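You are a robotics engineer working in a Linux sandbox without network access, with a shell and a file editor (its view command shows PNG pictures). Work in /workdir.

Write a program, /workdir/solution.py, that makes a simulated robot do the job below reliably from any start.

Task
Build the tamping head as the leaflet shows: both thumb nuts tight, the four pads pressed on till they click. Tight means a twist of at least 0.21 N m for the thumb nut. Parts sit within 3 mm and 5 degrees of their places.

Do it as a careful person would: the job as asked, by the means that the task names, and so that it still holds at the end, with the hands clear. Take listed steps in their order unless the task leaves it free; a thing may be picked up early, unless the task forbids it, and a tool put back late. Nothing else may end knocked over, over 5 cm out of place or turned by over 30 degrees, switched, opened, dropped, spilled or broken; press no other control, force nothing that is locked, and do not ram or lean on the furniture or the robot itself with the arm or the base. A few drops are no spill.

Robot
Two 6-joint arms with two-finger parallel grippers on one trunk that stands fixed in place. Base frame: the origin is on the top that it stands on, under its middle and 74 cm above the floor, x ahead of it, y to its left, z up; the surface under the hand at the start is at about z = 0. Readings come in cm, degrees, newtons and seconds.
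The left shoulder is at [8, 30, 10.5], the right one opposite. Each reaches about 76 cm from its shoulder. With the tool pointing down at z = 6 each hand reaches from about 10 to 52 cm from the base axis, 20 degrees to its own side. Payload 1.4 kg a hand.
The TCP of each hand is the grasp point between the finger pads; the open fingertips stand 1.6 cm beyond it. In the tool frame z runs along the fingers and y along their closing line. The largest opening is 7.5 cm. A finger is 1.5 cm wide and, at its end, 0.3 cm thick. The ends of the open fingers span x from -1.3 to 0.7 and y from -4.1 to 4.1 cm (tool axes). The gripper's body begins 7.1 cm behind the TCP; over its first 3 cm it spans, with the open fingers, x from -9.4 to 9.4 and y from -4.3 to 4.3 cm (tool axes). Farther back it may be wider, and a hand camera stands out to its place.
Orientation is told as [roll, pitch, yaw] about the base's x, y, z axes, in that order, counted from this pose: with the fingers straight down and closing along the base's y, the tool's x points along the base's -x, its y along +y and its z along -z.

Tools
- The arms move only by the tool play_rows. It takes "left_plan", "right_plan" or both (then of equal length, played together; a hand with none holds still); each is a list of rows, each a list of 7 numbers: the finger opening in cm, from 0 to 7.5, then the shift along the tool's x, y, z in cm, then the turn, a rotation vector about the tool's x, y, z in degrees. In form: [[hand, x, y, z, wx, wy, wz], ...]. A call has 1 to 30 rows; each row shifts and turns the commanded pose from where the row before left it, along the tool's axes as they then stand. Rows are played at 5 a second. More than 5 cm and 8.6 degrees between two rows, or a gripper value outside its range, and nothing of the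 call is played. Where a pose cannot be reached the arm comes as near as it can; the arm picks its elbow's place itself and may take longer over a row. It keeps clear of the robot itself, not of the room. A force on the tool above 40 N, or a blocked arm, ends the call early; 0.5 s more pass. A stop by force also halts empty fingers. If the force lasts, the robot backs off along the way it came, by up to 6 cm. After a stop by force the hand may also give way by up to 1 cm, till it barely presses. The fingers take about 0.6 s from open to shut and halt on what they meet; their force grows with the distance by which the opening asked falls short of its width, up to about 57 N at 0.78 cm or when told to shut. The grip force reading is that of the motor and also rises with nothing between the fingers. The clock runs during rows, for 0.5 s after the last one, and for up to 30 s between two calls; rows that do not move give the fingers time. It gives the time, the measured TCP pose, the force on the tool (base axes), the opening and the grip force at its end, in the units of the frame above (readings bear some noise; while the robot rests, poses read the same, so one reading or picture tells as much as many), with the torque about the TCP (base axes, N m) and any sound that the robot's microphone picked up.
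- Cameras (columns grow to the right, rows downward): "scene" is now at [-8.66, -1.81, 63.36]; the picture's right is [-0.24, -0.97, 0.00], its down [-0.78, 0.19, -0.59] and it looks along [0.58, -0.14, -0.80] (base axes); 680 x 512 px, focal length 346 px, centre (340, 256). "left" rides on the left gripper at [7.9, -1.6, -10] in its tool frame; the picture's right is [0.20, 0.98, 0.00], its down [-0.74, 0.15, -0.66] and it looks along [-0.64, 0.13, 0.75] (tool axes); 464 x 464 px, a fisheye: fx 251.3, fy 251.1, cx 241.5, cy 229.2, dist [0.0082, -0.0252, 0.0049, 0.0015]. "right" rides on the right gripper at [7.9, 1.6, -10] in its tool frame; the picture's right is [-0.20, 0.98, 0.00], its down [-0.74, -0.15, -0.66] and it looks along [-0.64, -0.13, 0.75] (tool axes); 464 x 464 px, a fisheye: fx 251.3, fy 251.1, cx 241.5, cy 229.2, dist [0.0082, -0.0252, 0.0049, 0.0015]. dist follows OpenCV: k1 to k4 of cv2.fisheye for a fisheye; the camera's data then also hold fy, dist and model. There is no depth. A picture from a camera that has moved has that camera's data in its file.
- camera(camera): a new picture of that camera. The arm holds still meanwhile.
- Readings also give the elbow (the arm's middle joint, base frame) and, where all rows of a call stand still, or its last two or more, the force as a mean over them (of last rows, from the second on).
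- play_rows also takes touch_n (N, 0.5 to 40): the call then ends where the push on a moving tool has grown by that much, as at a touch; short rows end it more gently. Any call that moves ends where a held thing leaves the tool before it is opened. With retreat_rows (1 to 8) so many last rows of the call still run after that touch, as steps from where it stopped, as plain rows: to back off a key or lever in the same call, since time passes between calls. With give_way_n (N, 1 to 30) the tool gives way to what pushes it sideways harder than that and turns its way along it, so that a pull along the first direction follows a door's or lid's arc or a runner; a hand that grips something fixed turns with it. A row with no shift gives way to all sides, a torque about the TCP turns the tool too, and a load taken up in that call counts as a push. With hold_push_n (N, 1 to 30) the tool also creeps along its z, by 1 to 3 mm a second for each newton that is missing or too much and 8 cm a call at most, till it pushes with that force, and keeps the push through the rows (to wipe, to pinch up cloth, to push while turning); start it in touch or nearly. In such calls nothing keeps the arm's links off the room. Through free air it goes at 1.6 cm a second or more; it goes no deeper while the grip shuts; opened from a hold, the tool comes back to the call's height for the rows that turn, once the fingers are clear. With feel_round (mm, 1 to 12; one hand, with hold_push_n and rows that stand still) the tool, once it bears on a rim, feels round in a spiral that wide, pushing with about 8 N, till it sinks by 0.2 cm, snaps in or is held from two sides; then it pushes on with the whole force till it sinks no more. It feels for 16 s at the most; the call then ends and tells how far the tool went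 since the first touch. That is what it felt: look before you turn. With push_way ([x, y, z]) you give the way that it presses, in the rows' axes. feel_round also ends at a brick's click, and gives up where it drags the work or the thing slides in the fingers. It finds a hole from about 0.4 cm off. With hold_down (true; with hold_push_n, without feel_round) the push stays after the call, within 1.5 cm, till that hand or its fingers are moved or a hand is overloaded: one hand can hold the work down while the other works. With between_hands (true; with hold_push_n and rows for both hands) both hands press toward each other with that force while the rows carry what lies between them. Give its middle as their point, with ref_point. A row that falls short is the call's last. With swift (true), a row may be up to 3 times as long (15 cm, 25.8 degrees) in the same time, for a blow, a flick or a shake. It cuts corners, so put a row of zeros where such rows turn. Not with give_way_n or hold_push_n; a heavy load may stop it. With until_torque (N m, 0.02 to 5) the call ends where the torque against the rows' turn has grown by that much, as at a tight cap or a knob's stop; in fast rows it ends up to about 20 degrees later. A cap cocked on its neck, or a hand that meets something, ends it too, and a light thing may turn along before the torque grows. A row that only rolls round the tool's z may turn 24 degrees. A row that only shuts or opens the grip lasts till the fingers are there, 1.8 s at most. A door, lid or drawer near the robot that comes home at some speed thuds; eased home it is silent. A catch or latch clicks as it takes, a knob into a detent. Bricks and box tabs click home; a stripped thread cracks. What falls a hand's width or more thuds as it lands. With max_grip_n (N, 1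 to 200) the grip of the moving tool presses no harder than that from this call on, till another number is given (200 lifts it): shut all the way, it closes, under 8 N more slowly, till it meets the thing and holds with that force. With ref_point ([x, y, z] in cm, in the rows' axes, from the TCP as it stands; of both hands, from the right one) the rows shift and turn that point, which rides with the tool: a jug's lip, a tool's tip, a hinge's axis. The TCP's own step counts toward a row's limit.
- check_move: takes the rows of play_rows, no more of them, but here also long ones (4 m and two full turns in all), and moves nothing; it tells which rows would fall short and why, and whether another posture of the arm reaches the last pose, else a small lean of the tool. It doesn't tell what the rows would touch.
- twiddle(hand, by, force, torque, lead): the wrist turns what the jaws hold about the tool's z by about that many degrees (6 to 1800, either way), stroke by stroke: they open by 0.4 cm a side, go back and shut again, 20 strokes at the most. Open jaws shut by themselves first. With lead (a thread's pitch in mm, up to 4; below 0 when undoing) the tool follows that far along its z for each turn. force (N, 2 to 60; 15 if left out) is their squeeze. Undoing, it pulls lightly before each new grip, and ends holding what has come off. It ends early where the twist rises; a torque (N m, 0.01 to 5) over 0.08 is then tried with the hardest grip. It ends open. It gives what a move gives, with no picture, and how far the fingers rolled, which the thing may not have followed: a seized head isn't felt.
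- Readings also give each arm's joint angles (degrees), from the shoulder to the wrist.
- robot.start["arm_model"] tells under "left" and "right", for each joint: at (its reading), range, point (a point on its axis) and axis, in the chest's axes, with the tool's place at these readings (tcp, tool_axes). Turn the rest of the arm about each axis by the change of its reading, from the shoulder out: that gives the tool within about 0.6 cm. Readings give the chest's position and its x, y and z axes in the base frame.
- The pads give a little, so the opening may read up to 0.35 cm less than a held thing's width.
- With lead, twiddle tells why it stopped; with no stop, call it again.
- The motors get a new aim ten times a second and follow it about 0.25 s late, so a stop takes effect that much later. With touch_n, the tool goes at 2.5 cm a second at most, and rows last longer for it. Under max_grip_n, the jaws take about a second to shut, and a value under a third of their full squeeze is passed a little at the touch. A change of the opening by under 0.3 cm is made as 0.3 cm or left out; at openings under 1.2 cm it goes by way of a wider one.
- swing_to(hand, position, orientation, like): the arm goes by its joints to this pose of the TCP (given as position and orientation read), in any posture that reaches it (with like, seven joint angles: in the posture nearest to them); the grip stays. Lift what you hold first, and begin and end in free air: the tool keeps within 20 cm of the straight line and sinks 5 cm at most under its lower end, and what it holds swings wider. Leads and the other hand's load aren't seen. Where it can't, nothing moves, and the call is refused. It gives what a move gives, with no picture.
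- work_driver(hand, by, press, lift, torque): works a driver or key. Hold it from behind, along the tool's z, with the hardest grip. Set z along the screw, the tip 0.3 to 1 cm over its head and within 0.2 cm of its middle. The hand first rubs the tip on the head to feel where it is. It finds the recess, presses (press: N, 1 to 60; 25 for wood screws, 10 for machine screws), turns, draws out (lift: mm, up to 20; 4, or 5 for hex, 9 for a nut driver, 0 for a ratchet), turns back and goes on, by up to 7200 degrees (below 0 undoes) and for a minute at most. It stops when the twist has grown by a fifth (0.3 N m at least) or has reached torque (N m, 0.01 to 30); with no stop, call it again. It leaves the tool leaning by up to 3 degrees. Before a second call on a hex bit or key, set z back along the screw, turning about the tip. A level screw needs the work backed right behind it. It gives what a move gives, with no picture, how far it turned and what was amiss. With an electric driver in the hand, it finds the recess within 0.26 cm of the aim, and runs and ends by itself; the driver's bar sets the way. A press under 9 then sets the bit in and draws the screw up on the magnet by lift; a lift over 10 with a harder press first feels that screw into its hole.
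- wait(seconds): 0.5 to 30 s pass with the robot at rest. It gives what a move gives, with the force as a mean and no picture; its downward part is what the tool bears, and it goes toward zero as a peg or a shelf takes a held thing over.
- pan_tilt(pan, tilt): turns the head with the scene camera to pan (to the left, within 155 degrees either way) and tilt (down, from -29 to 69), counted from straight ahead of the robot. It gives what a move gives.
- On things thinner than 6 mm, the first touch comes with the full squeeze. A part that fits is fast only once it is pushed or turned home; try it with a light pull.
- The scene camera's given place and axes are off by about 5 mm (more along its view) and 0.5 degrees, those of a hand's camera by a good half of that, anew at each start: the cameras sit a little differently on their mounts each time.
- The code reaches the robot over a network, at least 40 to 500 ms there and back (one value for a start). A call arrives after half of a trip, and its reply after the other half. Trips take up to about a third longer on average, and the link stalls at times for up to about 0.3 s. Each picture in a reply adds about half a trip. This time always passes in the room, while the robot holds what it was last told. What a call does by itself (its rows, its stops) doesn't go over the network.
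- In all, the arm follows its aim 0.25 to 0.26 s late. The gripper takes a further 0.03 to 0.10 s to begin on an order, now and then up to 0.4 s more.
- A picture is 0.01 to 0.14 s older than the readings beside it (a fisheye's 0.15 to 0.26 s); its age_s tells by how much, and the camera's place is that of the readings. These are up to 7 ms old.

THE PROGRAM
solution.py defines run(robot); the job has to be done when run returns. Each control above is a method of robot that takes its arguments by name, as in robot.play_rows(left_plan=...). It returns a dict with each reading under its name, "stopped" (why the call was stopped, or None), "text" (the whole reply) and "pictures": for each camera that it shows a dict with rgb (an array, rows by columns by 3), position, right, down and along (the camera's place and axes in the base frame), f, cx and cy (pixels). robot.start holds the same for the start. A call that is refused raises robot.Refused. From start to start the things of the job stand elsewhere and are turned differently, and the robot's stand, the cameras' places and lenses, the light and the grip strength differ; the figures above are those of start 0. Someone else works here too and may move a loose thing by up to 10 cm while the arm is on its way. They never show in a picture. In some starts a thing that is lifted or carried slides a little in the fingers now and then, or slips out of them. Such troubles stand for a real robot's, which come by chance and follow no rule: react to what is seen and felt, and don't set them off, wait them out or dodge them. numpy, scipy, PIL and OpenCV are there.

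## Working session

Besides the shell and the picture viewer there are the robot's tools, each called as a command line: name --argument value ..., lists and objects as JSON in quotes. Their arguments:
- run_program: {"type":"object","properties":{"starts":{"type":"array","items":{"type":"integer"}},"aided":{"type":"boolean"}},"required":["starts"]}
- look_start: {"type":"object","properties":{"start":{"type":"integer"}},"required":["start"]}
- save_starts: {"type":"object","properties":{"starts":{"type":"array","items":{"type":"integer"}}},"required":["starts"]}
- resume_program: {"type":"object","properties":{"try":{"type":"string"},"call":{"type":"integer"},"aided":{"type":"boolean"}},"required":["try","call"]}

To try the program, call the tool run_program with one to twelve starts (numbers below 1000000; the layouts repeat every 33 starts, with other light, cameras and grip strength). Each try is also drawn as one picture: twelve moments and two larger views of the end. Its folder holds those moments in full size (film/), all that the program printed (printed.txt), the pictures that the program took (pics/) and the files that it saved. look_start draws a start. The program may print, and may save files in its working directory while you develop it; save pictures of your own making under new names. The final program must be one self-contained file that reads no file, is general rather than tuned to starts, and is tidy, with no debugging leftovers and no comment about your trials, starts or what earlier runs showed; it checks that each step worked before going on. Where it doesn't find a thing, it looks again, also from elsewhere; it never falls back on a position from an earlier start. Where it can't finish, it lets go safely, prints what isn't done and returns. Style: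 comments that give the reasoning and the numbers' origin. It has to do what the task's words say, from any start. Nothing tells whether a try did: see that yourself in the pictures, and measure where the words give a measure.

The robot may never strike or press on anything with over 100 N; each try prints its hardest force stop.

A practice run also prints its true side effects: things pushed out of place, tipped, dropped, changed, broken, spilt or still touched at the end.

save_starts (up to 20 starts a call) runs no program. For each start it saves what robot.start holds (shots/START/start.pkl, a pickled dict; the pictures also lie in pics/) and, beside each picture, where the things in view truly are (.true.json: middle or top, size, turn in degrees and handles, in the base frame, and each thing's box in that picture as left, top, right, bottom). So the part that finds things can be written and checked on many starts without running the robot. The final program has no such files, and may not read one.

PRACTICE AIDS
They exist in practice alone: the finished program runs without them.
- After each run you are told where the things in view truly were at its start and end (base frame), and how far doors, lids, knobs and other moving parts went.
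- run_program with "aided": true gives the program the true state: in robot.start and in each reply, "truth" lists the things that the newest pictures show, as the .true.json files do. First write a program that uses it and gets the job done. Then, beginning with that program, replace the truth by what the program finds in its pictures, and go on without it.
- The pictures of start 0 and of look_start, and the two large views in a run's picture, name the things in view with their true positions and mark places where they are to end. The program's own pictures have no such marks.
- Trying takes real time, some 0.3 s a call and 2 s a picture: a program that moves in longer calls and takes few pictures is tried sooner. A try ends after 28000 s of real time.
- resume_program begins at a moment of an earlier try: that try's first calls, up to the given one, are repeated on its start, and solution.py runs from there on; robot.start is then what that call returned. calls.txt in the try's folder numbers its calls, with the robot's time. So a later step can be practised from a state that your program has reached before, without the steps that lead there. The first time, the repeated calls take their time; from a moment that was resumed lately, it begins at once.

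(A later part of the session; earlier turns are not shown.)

```bash
cd /workdir && cat src/6_belief.py src/7_plan.py
```

```text
# ---------------------------------------------------------------------------- calibration

def finger_outline(side, opening):
    """The fingers' edges as the hand's camera sees them against the mat, on the tool's plane x = 0.4."""
    near = [(3.17, -2.91), (3.48, 0.16), (3.71, 1.35), (3.95, 1.7), (4.08, 1.52), (4.45, -0.56), (4.55, -1.07),
            (5.32, -2.92)]
    far = [(-5.37, -2.71), (-4.66, -1.0), (-4.16, 1.77), (-3.87, 1.57), (-3.69, 1.27), (-3.18, 0.17), (-2.63, -1.91),
           (-2.42, -2.81)]
    edges = []
    for corners in near, far:
        points = np.c_[np.full(8, 0.4), corners]
        points[:, 1] -= np.sign(points[:, 1]) * (WIDE_OPEN - opening) / 2
        edges += [straight(a, b, np.cross(X, unit(b - a)), DARK, 0.2) for a, b in zip(points, points[1:])]
    mirror = (1, 1, 1) if side == 'right' else (1, -1, 1)
    return np.vstack(edges) * np.r_[mirror * 3, 1, 1, 1]


# What the arm's model leaves unexplained from one posture to the next, as a step of the camera.
UNEXPLAINED = deviations(0.05, 0.05, 0.05, 0.12, 0.12, 0.12)


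class SeeingArm(Arm):
    """An arm that learns its errors, and where the manifold stands for it, with a Kalman filter."""

    def __init__(self, robot, side):
        self.state = np.zeros(6 + len(ARM_SPREAD))  # a step of the manifold, then the arm's errors
        self.spread = deviations(*[1e-3] * 6, *ARM_SPREAD)
        self.manifold = None
        self.calibrated = False
        super().__init__(robot, side, self.state[6:])

    def look(self):
        view = View(self.robot.camera(camera=self.side)['pictures'][self.side])
        view.frame = self.tool @ self.mount
        view.blockers = self.in_the_way()
        return view

    def in_the_way(self):
        return [solid.at(self.tool) for solid in finger_solids(self.gap) + [PALM]]

    def loosen(self, distance, angle):
        """The manifold may have slid on the mat by about so much."""
        self.spread[:6, :6] += deviations(distance, distance, 0, 0, 0, angle)

    def rates(self, frame, in_hand=False):
        """How a thing seems to step, in its own frame, with each unknown of the arm."""
        errors = np.eye(len(ARM_SPREAD)) * 1e-3
        joints = self.joints + self.error(self.reading, errors) * (not in_hand)
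        footings = np.array([self.footing(self.errors + error * (not in_hand)) for error in errors])
        mounts = self.mount @ np.array([to_pose(error[12:18]) for error in errors])
        cameras = footings @ self.stated.place(joints) @ mounts
        return np.c_[np.zeros((6, 6)), to_step(inv(frame) @ self.tool @ self.mount @ inv(cameras) @ frame).T / 1e-3]

    def doubt(self, frame, rates, in_hand=False):
        """The covariance of where a thing seems to be."""
        camera = inv(frame) @ self.tool @ self.mount
        lever = to_step(camera @ np.array([to_pose(step) for step in np.eye(6) * 1e-3]) @ inv(camera)).T / 1e-3
        return rates @ self.spread @ rates.T + lever @ UNEXPLAINED @ lever.T * (0.1 if in_hand else 1)

    def learn(self, expected, fit, rates, doubt):
        gain = self.spread @ rates.T @ np.linalg.inv(doubt)
        self.state += gain @ to_step(inv(expected) @ fit.frame)
        self.spread -= gain @ (doubt - fit.covariance) @ gain.T
        self.spread = (self.spread + self.spread.T) / 2
        self.manifold = self.manifold @ to_pose(self.state[:6])
        self.state[:6] = 0
        self.linkage = self.stated.moved(self.footing(self.errors))

    def sight_fingers(self, view):
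        """The open fingers in the picture tell how the camera sits on the hand."""
        tool, blockers, view.blockers = self.tool, view.blockers, []
        rates = self.rates(tool, True)
        doubt = self.doubt(tool, rates, True) + deviations(0.04, 0.03, 0.04, 0.3, 0.3, 0.3)
        fit = view.find(tool, lambda eye: finger_outline(self.side, self.gap), doubt)
        view.blockers = blockers
        if fit.good(0.6):
            self.learn(tool, fit, rates, doubt)
            view.frame = self.tool @ self.mount
        return fit.good(0.6)

    def sight_manifold(self, view, outline):
        """Learns from the manifold in the picture. Returns its pose as seen from this posture, or None."""
        rates = self.rates(self.manifold)
        rates[:, :6] = np.eye(6)
        spread = self.spread.copy()
        for distance, angle, share in (0.02, 0.04, 0.5), (0.7, 2, 0.55):  # it may have been nudged
            self.loosen(distance, angle)
            doubt = self.doubt(self.manifold, rates)
            fit = view.find(self.manifold, outline, doubt)
            if fit.good(share, 35):
                break
        else:
            self.spread = spread
            return None
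        seen = inv(view.frame) @ fit.frame
        self.learn(self.manifold, fit, rates, doubt)
        view.frame = self.tool @ self.mount
        return view.frame @ seen

    def sight(self, view, frame, outline, spread, in_hand=False):
        """Fits a thing that lies within spread of frame."""
        return view.find(frame, outline, spread + self.doubt(frame, self.rates(frame, in_hand), in_hand))



# ---------------------------------------------------------------------------- planning

# The camera mast stands on a round foot at the origin and leans back to the head; these are the
# sizes by which the robot keeps clear of it. Each arm has a base plate.
MAST = [Solid(drum(5.3, 0, 6.2, -0.15)), Solid(box((-2.9, 2.9), (-2.1, 2.1), (0, 10.3))),
        Solid(np.vstack([drum(2.05, 9, 10, -0.1), drum(2.05, 51, 52, -14.8)]))]
ROBOT = MAST + [Solid(drum(9, 50, 72, -15))] + [Solid(box((3, 10.6), (19.4 * s, 40.6 * s), (0, 0.6))) for s in (1, -1)]
TUCKED = np.array([0, -60, 122, 76, 90, 0.0])  # the hand drawn in over its shoulder
STOWED = np.array([0, -25, 55, 70, 90, 0.0])  # the hand as high as the head, so that it hides nothing of the mat
RAISED = np.array([0, -12, 78, 70, 90, 0.0])  # the hand about 30 cm ahead of its shoulder and as high
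ROOMY = 4.0  # cm; more clearance than this is not told apart
LEANS = np.array([*range(-170, 51, 10), 55, 60, 64, 67, *range(70, 181, 10)])  # of the hand from a part's axis


def clearance(balls, solids, floor=0.0):
    """For each posture, the least gap from its balls to the solids and to a floor."""
    centres, radii = balls
    gaps = np.minimum(centres[..., 2] - radii - floor, ROOMY)
    radii = np.broadcast_to(radii, centres.shape[:-1])
    lowest, highest = centres - radii[..., None] - ROOMY, centres + radii[..., None] + ROOMY
    least, most = lowest.reshape(-1, 3).min(0), highest.reshape(-1, 3).max(0)
    for solid in solids:
        low, high = solid.corners.min(0), solid.corners.max(0)
        if (most > low).all() and (least < high).all():
            near = ((highest > low) & (lowest < high)).all(-1)
            gaps[near] = np.minimum(gaps[near], solid.distance(centres[near]) - radii[near])
    return gaps.min(-1)


def room(arm, joints, balls, solids, floor, opening=WIDE_OPEN):
    """The clearance of an arm, also that of its hand and load from its own foot and upper arm."""
    centres, radii = balls
    gaps = clearance(balls, solids, floor)
    shoulder, elbow = np.moveaxis(arm.linkage.hinges(joints)[0][..., None, 1:3, :], -2, 0)
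    for start, end, radius in (arm.stated.points[0] * (1, 1, 0), shoulder, 5.5), (shoulder, elbow, 4.5):
        span, offsets = end - start, centres[..., :-ARM_BALLS, :] - start
        share = np.clip((offsets * span).sum(-1) / (span * span).sum(-1), 0, 1)
        gaps = np.minimum(gaps, (length(offsets - share[..., None] * span) - radius - radii[:-ARM_BALLS]).min(-1))
    # The robot judges its distance from the mast by the command, which may lead the joints by 0.5 cm.
    close = clearance(balls, MAST, -9) < ROOMY
    if close.any():
        reading = joints[close] - arm.error(joints[close])
        commanded = clearance(arm.balls(reading + arm.trail(reading, 0), opening, stated=True), MAST, -9) - 0.5
        gaps = np.array(gaps)
        gaps[close] = np.minimum(gaps[close], np.where(commanded < ROOMY - 1, commanded, ROOMY))
    return gaps


def foot(arm):
    return Solid(drum(6.0, 0, 16) + arm.stated.points[0] * (1, 1, 0))


def arm_solids(arm, joints):
    """An arm in a posture, as an obstacle for the other one."""
    centres, radii = arm.balls(joints, WIDE_OPEN, arm.held)
    corners = centres[:, None] + radii[:, None, None] * np.vstack([np.eye(3), -np.eye(3)]) * 1.2
    upper = np.vstack([corners[-ARM_BALLS:-6].reshape(-1, 3), foot(arm).corners[12:]])
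    return [Solid(piece.reshape(-1, 3)) for piece in (corners[:-ARM_BALLS], corners[-7:], upper)] + [foot(arm)]


def spins(kind):
    """The turns about the upright that leave a part as it is."""
    return pose(turns(Z, np.arange(0, 360, kind.symmetry or 10)))


def grips(kind, tilt=0):
    """Tool poses in a part's frame, by lean and by yaw. The hand may lean about the line along
    which its fingers close: their faces stay upright, and it reaches farther and higher.
    A steep lean brings the camera down among the things on the mat, unless the part is taken near its top."""
    leans = np.radians(LEANS)
    heights = np.minimum(4.2 + 8.4 * np.sin(leans) - 11.8 * np.cos(leans), kind.top - 0.25)
    heights = np.where((abs(LEANS) <= 70) & (heights > kind.grip), heights, kind.grip)
    frame = kind.resting(tilt, 0, np.zeros(3))
    pinches = frame @ spins(kind) @ pose(turns(Y, -LEANS) @ DOWN, np.outer(heights, Z))[:, None]
    pinches[..., 2, 3] = np.maximum(pinches[..., 2, 3], 1.05)  # the fingertips then end 0.2 cm over the mat
    return inv(frame) @ pinches @ shift(*-PINCH)


def effort(arm, tools, lift, opening, solids, guided=True, lenient=False):
    """How awkward each tool pose is, along with the one a lift above it; infinite where it won't do.
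    The fingers have to close level and point downward. A guided part has to move straight up and down.
    A plan keeps a reserve for how a part will lie in the hand; the move itself is judged leniently."""
    costs = np.full(tools.shape[:-2], np.inf)
    level = (abs(tools[..., 2, 1]) < 0.1) & (tools[..., 2, 2] < -0.2)
    tools = tools[level]
    lifted = arm.linkage.solve(shift(z=lift) @ tools) if guided else arm.linkage.above(tools, lift)
    joints = np.stack([arm.linkage.solve(tools), lifted])
    leeway = arm.linkage.leeway(joints - arm.errors[:6]).min(0)
    gaps = np.full(leeway.shape, -np.inf)
    reached = leeway > (1.5 if lenient else 5 if guided else 3)
    if reached.any():
        balls = arm.balls(joints[:, reached], opening)
        floor = np.where(balls[1] < 1.5, -1.2, -0.3)  # the fingertips may come down to the mat
        gaps[reached] = room(arm, joints[:, reached], balls, solids, floor, opening).min(0)
    cost = (np.maximum(16 - leeway, 0) / 8) ** 2 + (np.maximum(1.3 - gaps, 0) / 0.5) ** 2
    cost += (joints[0, :, 5] / 150) ** 2 + ((joints[0, :, 4] - 90) / 60) ** 2
    cost += (np.maximum(joints[0, :, 0] - 65, 0) / 12) ** 2  # across its chest the robot may balk
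    costs[level] = np.where(gaps > (-0.2 if lenient else 0.15), cost, np.inf)
    return costs


def off_axis(cameras, points):
    """For each camera pose, how many degrees off its axis the outermost of some points lies."""
    return np.degrees(np.arccos(unit(carry(inv(cameras), points))[..., 2])).max(-1)


def overlook(arm, tool, solids):
    """A posture about straight above a tool pose, with the hand and its load over all loose parts, and
    with the mat under that pose well within the picture."""
    changes = box(range(-44, 1, 2), range(-15, 31, 5), range(-25, 46, 5))
    joints = arm.linkage.solve(tool) + np.insert(changes, [0, 3, 3], 0, 1)
    balls, tools = arm.balls(joints, WIDE_OPEN, arm.held), arm.linkage.place(joints)
    cost = length(tools[:, :3, 3] - tool[:3, 3] - 8 * Z) + length(to_step(inv(tool) @ tools)[:, 3:]) / 8
    cost += np.maximum(off_axis(tools @ arm.mount, [tool[:3, 3] * (1, 1, 0)]) - 33, 0) / 2
    cost += 4 * np.maximum(2.5 - room(arm, joints, balls, solids, 7.5), 0)
    return joints[np.argmin(cost + 9 * np.maximum(4 - arm.linkage.leeway(joints), 0))]


def route(arm, goal, solids):
    """Postures that lead to a goal posture with room to spare, and high over the parts on a long way."""
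    start = arm.joints

    def lifted(joints):
        return [joints] + [joints + (hub - joints) * share * (PITCH if share < 1 else [0, 1, 1, 1, 1, 1])
                           for hub in (RAISED, TUCKED) for share in (0.25, 0.5, 0.75, 1)]

    def duration(stops):
        return abs(np.diff(stops, axis=0) * (1.5, 1.5, 1, 0.7, 0.5, 0.4)).max(1).sum()

    def judge(stops):
        """By how much a way is roomier than wanted, whether it will do at a pinch, and its postures."""
        path = np.vstack([np.linspace(a, b, int(duration([a, b]) / 3) + 2)[1:] for a, b in zip(stops, stops[1:])
                          if duration([a, b]) > 0] or [goal[None]])
        postures = np.vstack([start, path])
        centres, radii = arm.balls(postures, arm.opening, arm.held)
        gaps = room(arm, postures, (centres, radii), solids, -3, arm.opening)
        heights = (centres[..., 2] - radii).min(1)
        # Near its ends the way may be as tight and as low as they are.
        ways = [length(centres[:, 0] - centres[end, 0]) for end in (0, -1)]
        wanted = np.minimum.reduce([gaps[0] + 0.25 * ways[0], gaps[-1] + 0.25 * ways[1], 0 * gaps + 3.2])
        high = np.minimum.reduce([heights[0] + 0.4 * ways[0] - 1.5, heights[-1] + 0.4 * ways[1] - 1.5, 0 * gaps + 11])
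        least = np.minimum.reduce([gaps[0] + 0.06 * ways[0], gaps[-1] + 0.06 * ways[1], 0 * gaps + 1.2]) - 0.2
        will_do = (gaps > least).all() and heights.min() > min(*heights[[0, -1]], 3) - 0.3
        return will_do, min((gaps - wanted).min() + 0.2, (heights - high).min()), path

    best, draws = (False, -np.inf), np.random.default_rng(0)
    tries = [np.array([start, up, down, goal]) for up in lifted(start) for down in lifted(goal)]
    for stops in sorted(tries, key=duration):
        best = max(best, (*judge(stops), stops), key=lambda entry: entry[:2])
        if best[0] and best[1] >= 0:
            return best[2]
    # A tight corner: the best way so far gets a further stop near each end, and its stops are shifted at random.
    stops = np.insert(best[3], [1, 3], 0.7 * best[3][[0, 3]] + 0.3 * best[3][[1, 2]], 0)
    best = (*best[:3], stops)
    for number in range(400):
        stops = best[3].copy()
        stops[draws.integers(1, 5)] += draws.normal(0, (1, 1, 1.5, 1.5, 1.5, 2)) * draws.choice([1.5, 4, 10])
        stops[1:-1] = np.clip(stops[1:-1], arm.linkage.low + (5, 15, 20, 5, 30, 6), arm.linkage.high - (5, 5, 25, 5, 30, 6))
        best = max(best, (*judge(stops), stops), key=lambda entry: entry[:2])
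        if best[0] and (best[1] >= 0 or number > 100):
            return best[2]
    raise Trouble(f'there is no clear way for the {arm.side} arm')


def lookouts(arm, points, solids, count, distances):
    """Postures, unlike each other, from which the hand's camera sees all the points, with ample room."""
    draws = np.random.default_rng(0).uniform(-1, 1, (6000, 6))
    joints = (0, 25, 70, 55, 90, 0) + draws * (25, 50, 55, 28, 35, 105)
    joints[:, 0] += arm.linkage.swivel_to(points.mean(0))
    cameras = arm.linkage.place(joints) @ arm.mount
    off, away = off_axis(cameras, points), length(cameras[:, :3, 3] - points.mean(0))
    steep = (cameras[:, 2, 3] - points[:, 2].mean()) / away
    cost = np.maximum(off - 38, 0) / 3 + abs(away - np.clip(away, *distances)) / 4 + np.maximum(0.6 - steep, 0) * 12
    order = [i for i in np.argsort(cost)[:600] if off[i] < 50]
    balls = arm.balls(joints[order], WIDE_OPEN)
    order = np.array(order, int)[(room(arm, joints[order], balls, solids, 8) >= ROOMY) & (arm.linkage.leeway(joints[order]) > 4)]
    if not len(order):
        return []
    joints, cost = joints[order], cost[order]
    chosen = [np.argmin(cost + off[order] / 20)]
    while len(chosen) < min(count, len(joints)):
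        apart = length((joints[:, None] - joints[chosen]) * (1, 1.5, 1.5, 1.5, 1.2, 0.6)).min(1)
        chosen.append(np.argmax(apart - 20 * cost))
    return joints[chosen]
```

```bash
cd /workdir && cat src/8_bench.py
```

```text
# ---------------------------------------------------------------------------- the bench

PARTS = {BARREL: 4, ROD: 4, PLATE: 1, NUT: 2, PAD: 4}
FURNITURE = {LEAFLET: 1, CARTON: 3, HOLDER: 1}
# How far the arms are swung outward (at first they are only drawn up), and the head's pans and tilts.
SURVEY = [(None, [(0, 50), (-45, 60), (45, 60)]), (-20, [(-80, 60), (80, 60)]), (40, [(-30, 45), (30, 45)])]
NOOKS = [(42, 45, 0), (15, 48, 0), (-2, 12, 0), (50, 14, 0), (24, 14, 0)]  # where a hand looks, on its own side
SURE = 0.8  # a thing in plain sight scores about 1, and look-alikes stay under this


def standing(thing, doubt):
    """The covariance, in its own frame, of a thing that rests on the mat."""
    yaw = doubt * (2.5 if thing.kind.symmetry else 12 if thing.tilt % 180 else 0.01)
    turn = np.kron(np.eye(2), thing.frame[:3, :3])
    return turn.T @ deviations(doubt, doubt, 0.06, 0.1, 0.1, yaw) @ turn


def levelled(frame, tilt=0, z=None):
    """The frame with its y axis level and its z axis at just this tilt."""
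    turn = turns(Z, heading(frame[:3, 1]) - 90) @ turns(Y, tilt)
    return pose(turn, (*frame[:2, 3], frame[2, 3] if z is None else z))


def attitudes(part):
    """The part as it might rest at its site."""
    return [Thing(part.kind, part.kind.resting(tilt, yaw, part.site)) for tilt in part.kind.tilts
            for yaw in (range(0, 360, 30) if tilt % 180 else [0])]


def stock(sightings, wanted, least, known):
    """The likeliest things among sightings from several views, each at the mean of its places."""
    things = []
    for score, thing in sorted(sightings, key=lambda sighting: -sighting[0]):
        if score < least or sum(other.kind is thing.kind for other in things) >= wanted.get(thing.kind, 0):
            continue
        twins = [other.place for other_score, other in sightings
                 if (other.kind, other.tilt) == (thing.kind, thing.tilt) and other_score > 0.9 * score
                 and length(other.place - thing.place) < 3]
        thing = Thing(thing.kind, pose(thing.frame[:3, :3], np.mean(twins, 0)))
        if not any(clash(thing, other) for other in things + known):
            things.append(thing)
    return things


class Bench:
    """What stands where, and how the arms get about between it."""

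    def __init__(self, robot):
        self.robot = robot
        self.arms = [SeeingArm(robot, side) for side in ('left', 'right')]
        self.furniture = []
        self.loose = []  # parts on the mat
        self.fitted = []  # parts on the manifold, in its frame
        self.stood = []  # places where parts have been taken from the mat
        self.mislaid = False  # whether a part has gone from where it was known to be

    def other(self, arm):
        return self.arms[arm is self.arms[0]]

    def ready_arms(self):
        return [arm for arm in self.arms if arm.calibrated]

    def parts(self, kind):
        return [thing for thing in self.loose if thing.kind is kind]

    def work(self):
        return [Thing(MANIFOLD, np.eye(4))] + self.fitted

    def work_solids(self, arm, *without):
        work = [] if arm.manifold is None else self.work()
        return [solid for thing in work if thing not in without for solid in thing.solids(arm.manifold)]

    def loose_solids(self, *without):
        return [solid for thing in self.loose if thing not in without for solid in thing.solids()]

    def fixtures(self, arm, *without):
        """All that is in an arm's way, but for the moving links of the other one."""
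        return (self.loose_solids(*without) + self.work_solids(arm, *without) + ROBOT + [foot(self.other(arm))]
                + [solid for thing in self.furniture for solid in thing.solids()])

    def obstacles(self, arm):
        other = self.other(arm)
        return self.fixtures(arm) + arm_solids(other, other.joints)

    # ---- getting about

    def travel(self, arm, goal):
        if not arm.follow(route(arm, goal, self.obstacles(arm))):
            raise Trouble(f'the {arm.side} arm was stopped on its way')

    def park(self, arm, outward=15, solids=()):
        """Stows an arm, swung about so far outward as the room allows."""
        shoulder = arm.linkage.points[0]
        postures = np.tile(STOWED, (25, 1))
        postures[:, 0] = arm.joints[0]
        if outward is not None:
            postures[:, 0] = arm.linkage.swivel_to(shoulder + turns(Z, np.sign(shoulder[1]) * outward) @ X)
        aside = np.arange(-12, 13) * 7.5
        postures[:, 0] += aside
        gaps = clearance(arm.balls(postures, WIDE_OPEN, arm.held), self.obstacles(arm) + list(solids))
        goal = postures[np.argmax(gaps - abs(aside) / 100)]
        if abs(goal - arm.joints).max() > 6:
            self.travel(arm, goal)

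    def make_room(self, arm, joints):
        """Parks the other arm where it leaves room for a posture of this one."""
        self.park(self.other(arm), solids=arm_solids(arm, joints))

    # ---- looking from the head

    def lacking(self):
        """How many parts of each kind are neither fitted nor in a hand."""
        placed = self.fitted + [arm.held for arm in self.arms if arm.held]
        return {kind: count - sum(thing.kind is kind for thing in placed) for kind, count in PARTS.items()}

    def unfound(self):
        return [kind for kind, count in self.lacking().items() if count > len(self.parts(kind))]

    def head_view(self, pan, tilt):
        self.robot.pan_tilt(pan=pan, tilt=tilt)
        view = View(self.robot.camera(camera='scene')['pictures']['scene'])
        view.blockers = MAST
        return view

    def survey(self):
        """Finds the loose parts, and the first time all else. Where one is missed, the arms may have hidden it."""
        first, sightings, self.mislaid = self.arms[0].manifold is None, [], False
        kinds = [kind for kind, count in self.lacking().items() if count] + ([MANIFOLD, *FURNITURE] if first else [])
        for outward, looks in SURVEY:
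            for arm in self.arms:
                self.park(arm, outward)
            for pan, tilt in looks:
                view = self.head_view(pan, tilt)
                view.blockers = MAST + ([] if first else self.work_solids(self.arms[0]))
                sightings += spot(view, kinds, (35, 0), 65)
            if first:  # the leaflet faces the robot from beyond the parts
                sightings = [(score, thing) for score, thing in sightings
                             if thing.kind is not LEAFLET or inv(thing.frame)[1, 3] < -25]
                self.furniture = stock(sightings, FURNITURE, 0.6, [])
                for manifold in stock(sightings, {MANIFOLD: 1}, SURE, []):
                    for arm in self.arms:
                        arm.manifold = manifold.frame
            if self.arms[0].manifold is not None:
                known = self.furniture + [Thing(MANIFOLD, self.arms[0].manifold)]
                self.loose = stock(sightings, self.lacking(), SURE if looks is not SURVEY[-1][1] else 0.4, known)
                print('survey', outward, [k.name for k in self.unfound()], [(t.kind.name, *t.place[:2].round().tolist()) for t in self.furniture])  #DBG
                if not self.unfound() and any(thing.kind is LEAFLET for thing in self.furniture):
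                    return
        if self.arms[0].manifold is None:
            raise Trouble('the manifold is nowhere to be seen')

    def find_manifold(self):
        """Someone may have moved it by up to 10 cm. Both arms then have to look at it anew."""
        for arm in self.arms:
            self.park(arm)
        was = self.arms[0].manifold
        view = self.head_view(float(heading(was[:3, 3] + 15 * X)), 52)
        fits = [view.find(was, joint_outline(self.work()), deviations(distance, distance, 0.4, 0.5, 0.5, 2 * distance))
                for distance in (1.5, 4.5)]
        best = max(fits, key=lambda fit: fit.share)
        print('find manifold', to_step(inv(was) @ best.frame), best.share)  #DBG
        for arm in self.arms:
            arm.calibrated = False
            if best.good(0.4):
                arm.manifold = levelled(best.frame, z=0)

    # ---- looking from a hand

    def calibrate(self, arm):
        """Shows the manifold to the hand's camera from unlike postures, to learn the arm's errors."""
        arm.loosen(1.0, 1.8)
        arm.opening = WIDE_OPEN
        ends = carry(arm.manifold, box((-15.5, 15.5), [0], [DECK]))
        self.park(self.other(arm))
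        fingers, seen = False, 0
        for joints in lookouts(arm, ends, self.obstacles(arm), 7, (15, 28)):
            self.travel(arm, joints)
            view = arm.look()
            fingers = fingers or arm.sight_fingers(view)
            seen += self.sight_work(arm, view) is not None
        arm.calibrated = fingers and seen >= 4
        print('calibrated', arm.side, fingers, seen, arm.errors[:6], to_step(arm.manifold))  #DBG

    def sight_work(self, arm, view):
        view.blockers = arm.in_the_way() + self.loose_solids() + (arm.held.solids(arm.tool) if arm.held else [])
        return arm.sight_manifold(view, joint_outline(self.work()))

    def refine(self, arm, view, thing, doubt):
        """Finds just where and how a thing rests on the mat. Tells whether it is there, or None if out of sight."""
        view.blockers = (arm.in_the_way() + self.loose_solids(thing) + self.work_solids(arm) + MAST
                         + (arm.held.solids(arm.tool) if arm.held else []))
        if len(view.visible(thing.frame, thing.outline)) < 22:
            return None
        fit, tilt = arm.sight(view, thing.frame, thing.outline, standing(thing, doubt)), thing.tilt
        # It may rest in another way. A fallen part has to fit far better, as one that stands can look much like it.
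        least = max(fit.share + (0.05 if tilt else 0.15), 0.72)
        for other in attitudes(thing) if thing.kind.fallen and least < 1 else []:
            trial = arm.sight(view, other.frame, other.outline, standing(other, 1.0))
            if trial.good(least, 30):
                fit, tilt, least = trial, other.tilt, trial.share + (0 if other.tilt else 0.15)
                print('  rests', thing.kind.name, thing.tilt, '->', tilt, '%.2f' % trial.share, self.robot.n)  #DBG
        if fit.good(0.45):
            thing.frame, thing.doubt = levelled(fit.frame, tilt), 0.4
        return fit.good(0.45)

    def look_around(self, arm, place):
        """Brings the parts around a place up to date, as someone may have moved one. Returns those
        that should be in sight and are not."""
        view = arm.look()
        for thing in self.furniture:
            if thing.kind.outline and thing.solids()[0].distance(place) < 10:
                self.refine(arm, view, thing, thing.doubt)
        around = sorted((thing for thing in self.loose if length((thing.place - place)[:2]) < 15),
                        key=lambda thing: length(thing.place - place))
        gone = [thing for thing in around if self.refine(arm, view, thing, thing.doubt) is False]
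        kinds = {thing.kind for thing in gone} | set(self.unfound())
        view.blockers = arm.in_the_way() + self.work_solids(arm) + MAST
        for score, seen in spot(view, kinds, place, 32) if kinds else []:
            known = [thing for thing in self.loose if thing not in gone] + self.furniture + [Thing(MANIFOLD, arm.manifold)]
            if score < 0.4 or any(clash(seen, thing) for thing in known) or not self.refine(arm, view, seen, 0.5):
                continue
            was = [thing for thing in gone if thing.kind is seen.kind]
            if was:
                thing = min(was, key=lambda thing: length(thing.place - seen.place))
                print('moved', thing.kind.name, thing.place, seen.place)  #DBG
                thing.frame = seen.frame
                gone.remove(thing)
            elif seen.kind in self.unfound():
                self.loose.append(seen)
        return gone

    def visit(self, place):
        """Looks around a place from on high. Parts that are missed there are struck off."""
        arm = min(self.arms, key=lambda arm: length(arm.stated.points[0] - place) + 20 * (not arm.calibrated))
        self.park(self.other(arm))
        for joints in lookouts(arm, place + 9 * circle(4), self.obstacles(arm), 1, (20, 30)):
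            self.travel(arm, joints)
            for thing in self.look_around(arm, place):
                self.loose.remove(thing)
                self.mislaid = True
        self.park(arm)

    def search(self, kind):
        """Looks for the parts of a kind from the head, and failing that from the hands."""
        self.survey()
        for place in self.stood[-1:] + [np.array(nook) * (1, side, 1) for nook in NOOKS for side in (1, -1)]:
            if kind not in self.unfound():
                return
            self.visit(place)
        if not self.parts(kind):
            raise Trouble(f'no {kind.name} is to be seen')
```

```bash
cd /workdir && cat src/8b_handling.py
```

```text
# ---------------------------------------------------------------------------- handling a part

SOCKET = 1.0  # how deep a pad sits on its rod
# How high over its seat a part first meets what it goes onto.
ENTRY = {BARREL: SPIGOT_TOP - DECK, ROD: BARREL_TOP - SPIGOT_TOP, PLATE: ROD_TOP - BARREL_TOP,
         NUT: STUD_TOP - PLATE_TOP, PAD: SOCKET}
HOVER = 1.6  # cm over the entry at which a part arrives; a long move ends within 1 cm
LIFT = 3.5  # cm over a grasp at which the open fingertips are clear of the part
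GRIP = 50  # N
RELAY = 5.0  # the effort that setting a part down and taking it anew counts for
LEAN_COST = np.where((LEANS < -30) | (LEANS > 40), np.inf, ((LEANS - 10) / 20) ** 2)  # the camera sees a seat best at 10


def wide(kind):
    return min(kind.width + 2.6, WIDE_OPEN)


def narrow(kind):
    return kind.width + 1.5


def likeliest(misses):
    """Where to try next, given the offsets that did not go in. The pictures are good to some 0.15 cm,
    and the tightest fit, that of the plate, takes 0.13 cm."""
    steps = np.arange(-0.6, 0.61, 0.03)
    offsets = box(steps, steps, [0])
    chance = np.exp(-0.5 * (length(offsets) / 0.16) ** 2)
    for miss in misses:
        chance *= 1 - 0.9 * np.exp(-(length(offsets - miss) / 0.15) ** 4)
    return offsets[cv2.GaussianBlur(chance.reshape(len(steps), -1), (0, 0), 2.5).argmax()]


class Handling(Bench):
    """Takes parts, carries them and puts them down."""

    def __init__(self, robot):
        super().__init__(robot)
        self.setbacks = []  # arm, lean and place of each try that failed
        self.attempt = None  # the same for the try that is under way

    # ---- choosing

    def wariness(self, arm, place):
        """By lean, what failed tries at a place add to the effort."""
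        return sum((1.0 + 4 * (np.arange(len(LEANS)) == lean) for who, lean, where in self.setbacks
                    if who is arm and length(where - place) < 2.5), np.zeros(len(LEANS)))

    def picking(self, arm, part):
        """By lean and yaw, the effort of taking a part off the mat or putting it there."""
        tools, solids = part.frame @ grips(part.kind, part.tilt), self.fixtures(arm, part)
        costs = effort(arm, tools, LIFT, narrow(part.kind), solids, guided=False)
        will_do = costs < np.inf
        eyes = (tools[will_do] @ arm.mount)[:, :3, 3] + LIFT * Z
        costs[will_do] += 6 * hidden(solids, carry(part.frame, part.kind.grip * Z), eyes, 0.6)
        return costs + self.wariness(arm, part.place)[:, None]

    def placing(self, arm, kind, seat):
        """By lean, the effort of putting a part on a seat. It may lie a few degrees off in the hand."""
        frame = arm.manifold @ seat
        costs = effort(arm, frame @ grips(kind), ENTRY[kind] + HOVER, narrow(kind), self.fixtures(arm))
        return costs.min(1) + LEAN_COST + self.wariness(arm, frame[:3, 3])

    def spots(self, kind, count, tilt=0):
        """Free places for a part. What lies between the robot, the manifold and the parts is surely bench."""
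        arm = self.arms[0]
        corners = np.vstack([solid.corners for solid in ROBOT[-2:] + MAST[:1] + self.work_solids(arm)] + self.stood)
        bench = Solid(np.vstack([corners * (1, 1, 0) + z * Z for z in (-9, 9)]))
        places = box(range(8, 50, 2), range(-40, 41, 2), [0])
        yaws = np.arange(0, 360 if tilt else max(kind.symmetry, 1), 15)
        frames = kind.resting(tilt, yaws, places[:, None]).reshape(-1, 4, 4)
        balls = carry(frames, kind.balls[:, :3]), kind.balls[:, 3]
        gaps = clearance(balls, self.fixtures(arm) + [foot(arm)], -9)
        frames = frames[(gaps > min(3.5, 0.8 * gaps.max())) & (bench.distance(balls[0]).max(1) < 3)]
        return [Thing(kind, frame) for frame in np.random.default_rng(0).permutation(frames)[:count]]

    def cheapest(self, parts, targets):
        """The easiest move of one of the parts: its effort, the arm, the part, the lean and the target.
        Each target comes with an arm and that arm's efforts there, by lean."""
        picks = {arm: np.array([self.picking(arm, part).min(1) for part in parts]) for arm in self.ready_arms()}
        fallen, moves = np.array([part.tilt > 0 for part in parts]), [(np.inf,)]
        for arm, there, target in targets if parts else []:
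            costs = picks[arm] + there + 0.3 * (abs(arm.joints - STOWED)[1:].max() < 6)
            if not isinstance(target, Thing):
                costs[fallen] = np.inf  # only a part that has stood on the mat lies true enough in the hand for a seat
            part, lean = np.unravel_index(np.argmin(costs), costs.shape)
            moves.append((costs[part, lean], arm, parts[part], lean, target))
        return min(moves, key=lambda move: move[0])

    def relays(self, kind, tilt, targets):
        """Spots on the mat as targets; their efforts include that of going on from there to one of these."""
        relays = []
        for spot in self.spots(kind, 200 if tilt else 100, tilt):
            there = {arm: self.picking(arm, spot).min(1) for arm in self.ready_arms()}
            rest = min((there[arm] + costs).min() for arm, costs, _ in targets)
            relays += [(arm, costs + rest + RELAY, spot) for arm, costs in there.items()]
        return relays

    def onward(self, kind, seats):
        """The easiest move to a seat, or else to a spot on the mat from which the part can go on with the other
        arm or another lean. So close to the mat the hand can turn a part over by little more than a right
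        angle, so a fallen one may first have to be laid on its side, the way round that suits."""
        parts = self.parts(kind)
        targets = [(arm, self.placing(arm, kind, seat), seat) for arm in self.ready_arms() for seat in seats]
        move = self.cheapest(parts, targets)
        if move[0] <= RELAY + 1:
            return move
        relays = self.relays(kind, 0, targets)
        if relays and any(part.tilt for part in parts):
            relays += self.relays(kind, kind.tilts[1], relays)
        return self.cheapest(parts, targets + relays)

    def clearing(self, kind):
        """The easiest move that takes another part out of the way to one of this kind."""
        moves = [(np.inf,)]
        for arm, part in itertools.product(self.ready_arms(), self.parts(kind)):
            tools = (part.frame @ grips(kind, part.tilt)).reshape(-1, 4, 4)
            costs = effort(arm, tools, LIFT, narrow(kind), self.fixtures(arm, *self.loose), guided=False)
            others = [thing for thing in self.loose if thing is not part]
            if others and costs.min() < np.inf == self.picking(arm, part).min():
                balls = arm.balls(arm.linkage.solve(tools[np.argmin(costs)]), narrow(kind))
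                nearest = min(others, key=lambda thing: clearance(balls, thing.solids(), -9))
                spots = [spot for spot in self.spots(nearest.kind, 60) if length(spot.place - part.place) > 22]
                moves.append(self.cheapest([nearest], [(mover, self.picking(mover, spot).min(1), spot)
                                                       for mover in self.ready_arms() for spot in spots]))
        return min(moves, key=lambda move: move[0])

    def plan(self, kind, seats):
        """The next move: an arm, a loose part, a lean, and a seat or a spot on the mat."""
        cost, *move = self.onward(kind, seats)
        if cost == np.inf:  # from the head, a far part may seem 2 cm off
            for part in self.parts(kind):
                self.visit(part.site)
            cost, *move = self.onward(kind, seats)
        if cost == np.inf:
            cost, *move = self.clearing(kind)
        if cost == np.inf:
            self.mislaid = True
            raise Trouble(f'no arm can get a {kind.name} to its place')
        print('plan', move[1].kind.name, '%.1f' % cost, move[0].side, move[1].site[:2], move[1].tilt, LEANS[move[2]], (move[3].site[:2], move[3].tilt) if isinstance(move[3], Thing) else move[3][0, 3])  #DBG
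        return move

    def easiest(self, arm, costs, tools):
        """Of tool poses with their efforts, the number of the best one that is not far to turn to."""
        if costs.min() == np.inf:
            raise Trouble(f'the {arm.side} hand cannot get there')
        return np.argmin(costs + np.nan_to_num(abs(arm.linkage.solve(tools)[:, 5] - arm.joints[5])) / 400)

    # ---- taking

    def track(self, arm, part, tool):
        """Looks at a part from above a tool pose, to see that it is still about there."""
        place, tilt = part.place, part.tilt
        self.travel(arm, overlook(arm, tool, self.obstacles(arm)))
        if part in self.look_around(arm, place):
            self.loose.remove(part)
            self.mislaid = True
            raise Trouble(f'a {part.kind.name} is not where it was')
        if length(part.place - place) > 4 or part.tilt != tilt:
            raise Trouble(f'a {part.kind.name} rests otherwise than it seemed to')

    def opening_for(self, arm, kind, joints, *without):
        """The fingers open wide for a part, unless its neighbours are close."""
        gap = room(arm, joints, arm.balls(joints, wide(kind)), self.fixtures(arm, *without), -9, wide(kind))
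        return wide(kind) if gap.min() > 0.7 else narrow(kind)

    def pick(self, arm, part, lean):
        kind, tilt = part.kind, part.tilt
        self.attempt = arm, lean, part.place

        def best_grip():
            choice = grips(kind, tilt)[lean]
            return choice[self.easiest(arm, self.picking(arm, part)[lean], part.frame @ choice)]

        tool = part.frame @ best_grip()
        self.make_room(arm, arm.linkage.solve(tool))
        arm.opening = wide(kind)
        self.track(arm, part, tool)
        grip = best_grip()
        arm.anchor()
        postures = np.array([arm.linkage.solve(part.frame @ grip), arm.linkage.above(part.frame @ grip, LIFT)])
        arm.opening = self.opening_for(arm, kind, postures, part)
        self.travel(arm, postures[1])
        span = 10.0 if kind.symmetry else 5.0 if tilt % 180 else 0.0
        for doubt, within, leeway in (part.doubt, 0.3, 2.5), (0.15, 0.1, 1.0):
            place = part.place
            if not self.refine(arm, arm.look(), part, doubt) or part.tilt != tilt or length(part.place - place) > leeway:
                self.rise(arm, 2.5)
                self.track(arm, part, tool)
                raise Trouble(f'a {kind.name} is not between the fingers')
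            arm.settle(part.frame @ grip, PINCH, 1.0, within, span)
        height = carry(part.frame @ grip, PINCH)[2]
        for _ in range(3):
            arm.lower(PINCH, height)
            if abs(carry(arm.tool, PINCH)[2] - height) < 0.17:
                break
        arm.set_opening(0, max_grip_n=GRIP)
        if not kind.fills(arm.gap):
            raise Trouble(f'the fingers did not close on a {kind.name}')
        self.loose.remove(part)
        self.stood.append(part.place)
        # The fingers square the part up, save along their faces.
        step = to_step(inv(arm.tool) @ part.frame @ grip)
        arm.held = Thing(kind, to_pose(step * (1, 0, 1, 0, 1, 0)) @ inv(grip))
        print('  picked', step, arm.gap, self.robot.n)  #DBG
        self.sight_held(arm, arm.look())
        self.rise(arm, LIFT)
        self.check_hold(arm)

    def check_hold(self, arm):
        if not arm.held.kind.fills(arm.gap):
            raise Trouble(f'a {arm.held.kind.name} has slipped out of the hand')

    def sight_held(self, arm, view):
        """Finds how the part lies in the hand. It can only slide and turn along the fingers' faces."""
        self.check_hold(arm)
        held, carried = arm.held, Thing(arm.held.kind, arm.tool @ arm.held.frame)
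        view.blockers = arm.in_the_way() + self.work_solids(arm) + self.loose_solids()
        closing, falling = np.outer(*[held.frame[1, :3]] * 2), np.outer(*[carried.frame[2, :3]] * 2)
        lever = np.eye(6)
        lever[:3, 3:] = np.radians(np.cross(np.eye(3), carry(inv(held.frame), PINCH)))
        # The picture of a squat part hardly tells a tilt from a shift, and its weight can only draw it straight down.
        sway = 0.35 if held.kind in (NUT, PAD) else 1.0
        for slide, turn in (0.2, 2.0), (0.6, 8.0):
            spread = np.zeros((6, 6))
            spread[:3, :3] = 0.04 ** 2 * closing + slide ** 2 * (sway ** 2 * (np.eye(3) - closing) + (1 - sway ** 2) * falling)
            spread[3:, 3:] = (sway * turn) ** 2 * closing + 0.4 ** 2 * (np.eye(3) - closing)
            fit = arm.sight(view, carried.frame, carried.outline, lever @ spread @ lever.T, in_hand=True)
            print('  held', to_step(inv(arm.tool @ held.frame) @ fit.frame), '%.2f %d' % (fit.share, fit.count))  #DBG
            if fit.good():
                held.frame = inv(arm.tool) @ fit.frame
                return True
        return False

    def rise(self, arm, height):
        """Lifts the hand straight up, or by the shoulder where that is out of reach."""
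        try:
            arm.glide(shift(z=height) @ arm.tool)
        except Trouble:
            arm.lower(PINCH, carry(arm.tool, PINCH)[2] + height)

    # ---- putting

    def aim(self, arm):
        """Looks at the part in the hand and at the manifold. Returns the manifold's pose."""
        view = arm.look()
        self.sight_held(arm, view)
        old = arm.manifold  #DBG
        seen = self.sight_work(arm, view)
        print('  work', None if seen is None else to_step(inv(old) @ seen), '%.2f %d' % (view.rec['fits'][-1]['share'], view.rec['fits'][-1]['count']))  #DBG
        return seen

    def aside(self, arm, tool):
        """The plate hides what is under it. A posture beside a tool pose that shows enough of it."""
        across = carry(arm.manifold, Y) - arm.manifold[:3, 3]
        outline, choices = joint_outline(self.work()), []
        for distance in 5, -5, 7, -7, 2.5, -2.5, 0:
            moved = shift(*distance * across) @ tool
            joints, camera = arm.linkage.solve(moved), moved @ arm.mount
            if distance and not (arm.linkage.leeway(joints - arm.errors[:6]) > 1.5 and room(
                    arm, joints, arm.balls(joints, arm.gap, arm.held), self.fixtures(arm), 0, arm.gap) > 0.5):
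                continue
            points = carry(arm.manifold, outline(carry(inv(arm.manifold), camera[:3, 3]))[:, :3])
            blockers = [solid.at(moved) for solid in finger_solids(arm.gap) + [PALM]] + arm.held.solids(moved)
            shown = ~hidden(blockers, camera[:3, 3], points) & (off_axis(camera, points[:, None]) < 50)
            choices.append((min(shown.sum(), 85), joints))
        print('  aside', [c[0] for c in choices])  #DBG
        return max(choices, key=lambda choice: choice[0])[1]

    def bring(self, arm, seat):
        """Carries the held part over a seat. Returns the seat, turned as suits the arm."""
        kind, lift = arm.held.kind, ENTRY[arm.held.kind] + HOVER
        seats = seat @ spins(kind)
        tools = arm.manifold @ seats @ inv(arm.held.frame)
        best = self.easiest(arm, effort(arm, tools, lift, narrow(kind), self.fixtures(arm), lenient=True), tools)
        tool = shift(z=lift) @ tools[best]
        joints = self.aside(arm, tool) if kind is PLATE else arm.linkage.solve(tool)
        self.make_room(arm, joints)
        self.travel(arm, joints)
        return seats[best]

    def height(self, arm, goal):
        return (arm.tool @ arm.held.frame)[2, 3] - goal[2, 3]

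    def enter(self, arm, seat, misses):
        """Tries to get the held part started on its seat. Returns its goal as found, or None. Barrels and rods
        stand loose and tip at a push from the side, so it only dips straight down, and lifts to try again."""
        held, entry = arm.held, ENTRY[arm.held.kind]
        span = 7.0 if held.kind.symmetry else 0.0
        seen = self.aim(arm)
        if seen is None:
            self.find_manifold()
            raise Trouble('the manifold is not where it was')
        arm.settle(shift(z=entry) @ seen @ seat @ inv(held.frame), held.place, 0.8, 0.3, span)
        again = None if held.kind is PLATE else self.aim(arm)  # the plate now hides the manifold
        goal = (seen if again is None else again) @ seat
        for _ in range(6):
            offset = likeliest(misses)
            arm.settle(shift(*offset + entry * Z) @ goal @ inv(held.frame), held.place, 0.8, 0.07, span)
            for depth in 0.9, 1.3, 1.8:  # on, if it was friction that stopped the shoulder, or a chamfer
                arm.lower(held.place, goal[2, 3] + entry - depth, free=False)
                sunk = entry - self.height(arm, goal)
                if sunk > 0.5 or (sunk < 0.22 and arm.pressing() > 0.5):
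                    break
            self.check_hold(arm)
            landed = (carry(arm.tool, held.place) - goal[:3, 3]) * (1, 1, 0)
            print('  dip', offset[:2], landed[:2], 'z %.2f press %.2f' % (self.height(arm, goal) - entry, arm.pressing()), to_step(inv(goal) @ arm.tool @ held.frame)[3:], self.robot.n)  #DBG
            misses.append(offset)
            if sunk > 0.45:
                # The plate may have dragged the rods aside, or they may have led it.
                return shift(*((landed + offset) / 2 if held.kind is PLATE else landed)) @ goal
            arm.lower(held.place, goal[2, 3] + entry + 0.9)
        return None

    def sink(self, arm, goal):
        """Lowers the held part onto its goal in short steps, so that a jam meets little force.
        Tells whether it got there."""
        stalls = 0
        while (before := self.height(arm, goal)) > 0.15 and stalls < 2:
            arm.glide(shift(z=max(before - 1.2, -0.35)) @ goal @ inv(arm.held.frame), 0.4, free=False)
            stalls = stalls + 1 if self.height(arm, goal) > before - 0.2 else 0
            print('  sink', to_step(inv(goal) @ arm.tool @ arm.held.frame))  #DBG
        return self.height(arm, goal) < 0.45

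    def let_go(self, arm):
        kind = arm.held.kind
        arm.relax()
        arm.set_opening(self.opening_for(arm, kind, arm.joints[None]))
        arm.held = None
        self.rise(arm, LIFT)

    def set_down(self, arm, spot):
        """Puts the held part down on a free spot of the mat."""
        kind = spot.kind
        frames = spot.frame @ spins(kind)
        tools = frames @ inv(arm.held.frame)
        best = self.easiest(arm, effort(arm, tools, LIFT, narrow(kind), self.fixtures(arm), False, True), tools)
        self.make_room(arm, arm.linkage.solve(tools[best]))
        self.travel(arm, overlook(arm, tools[best], self.obstacles(arm)))
        self.look_around(arm, spot.place)
        if clearance((carry(spot.frame, kind.balls[:, :3]), kind.balls[:, 3]), self.loose_solids(), -9) < 1.5:
            raise Trouble('a spot on the mat is no longer free')
        self.travel(arm, arm.linkage.above(tools[best], LIFT))
        self.sight_held(arm, arm.look())
        arm.glide(shift(z=1.3) @ frames[best] @ inv(arm.held.frame), 0.5)
        while (before := self.height(arm, frames[best])) > -1.2:  # down till the mat bears it
            arm.glide(shift(z=before - 0.8) @ frames[best] @ inv(arm.held.frame), 0.4, free=False)
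            print('  down', to_step(inv(frames[best]) @ arm.tool @ arm.held.frame), arm.pressing())  #DBG
            if self.height(arm, frames[best]) > before - 0.25:
                break
        frame = arm.tool @ arm.held.frame @ inv(spins(kind)[best])
        part = Thing(kind, levelled(frame, spot.tilt, spot.place[2]), 0.5)
        self.let_go(arm)
        self.loose.append(part)
```

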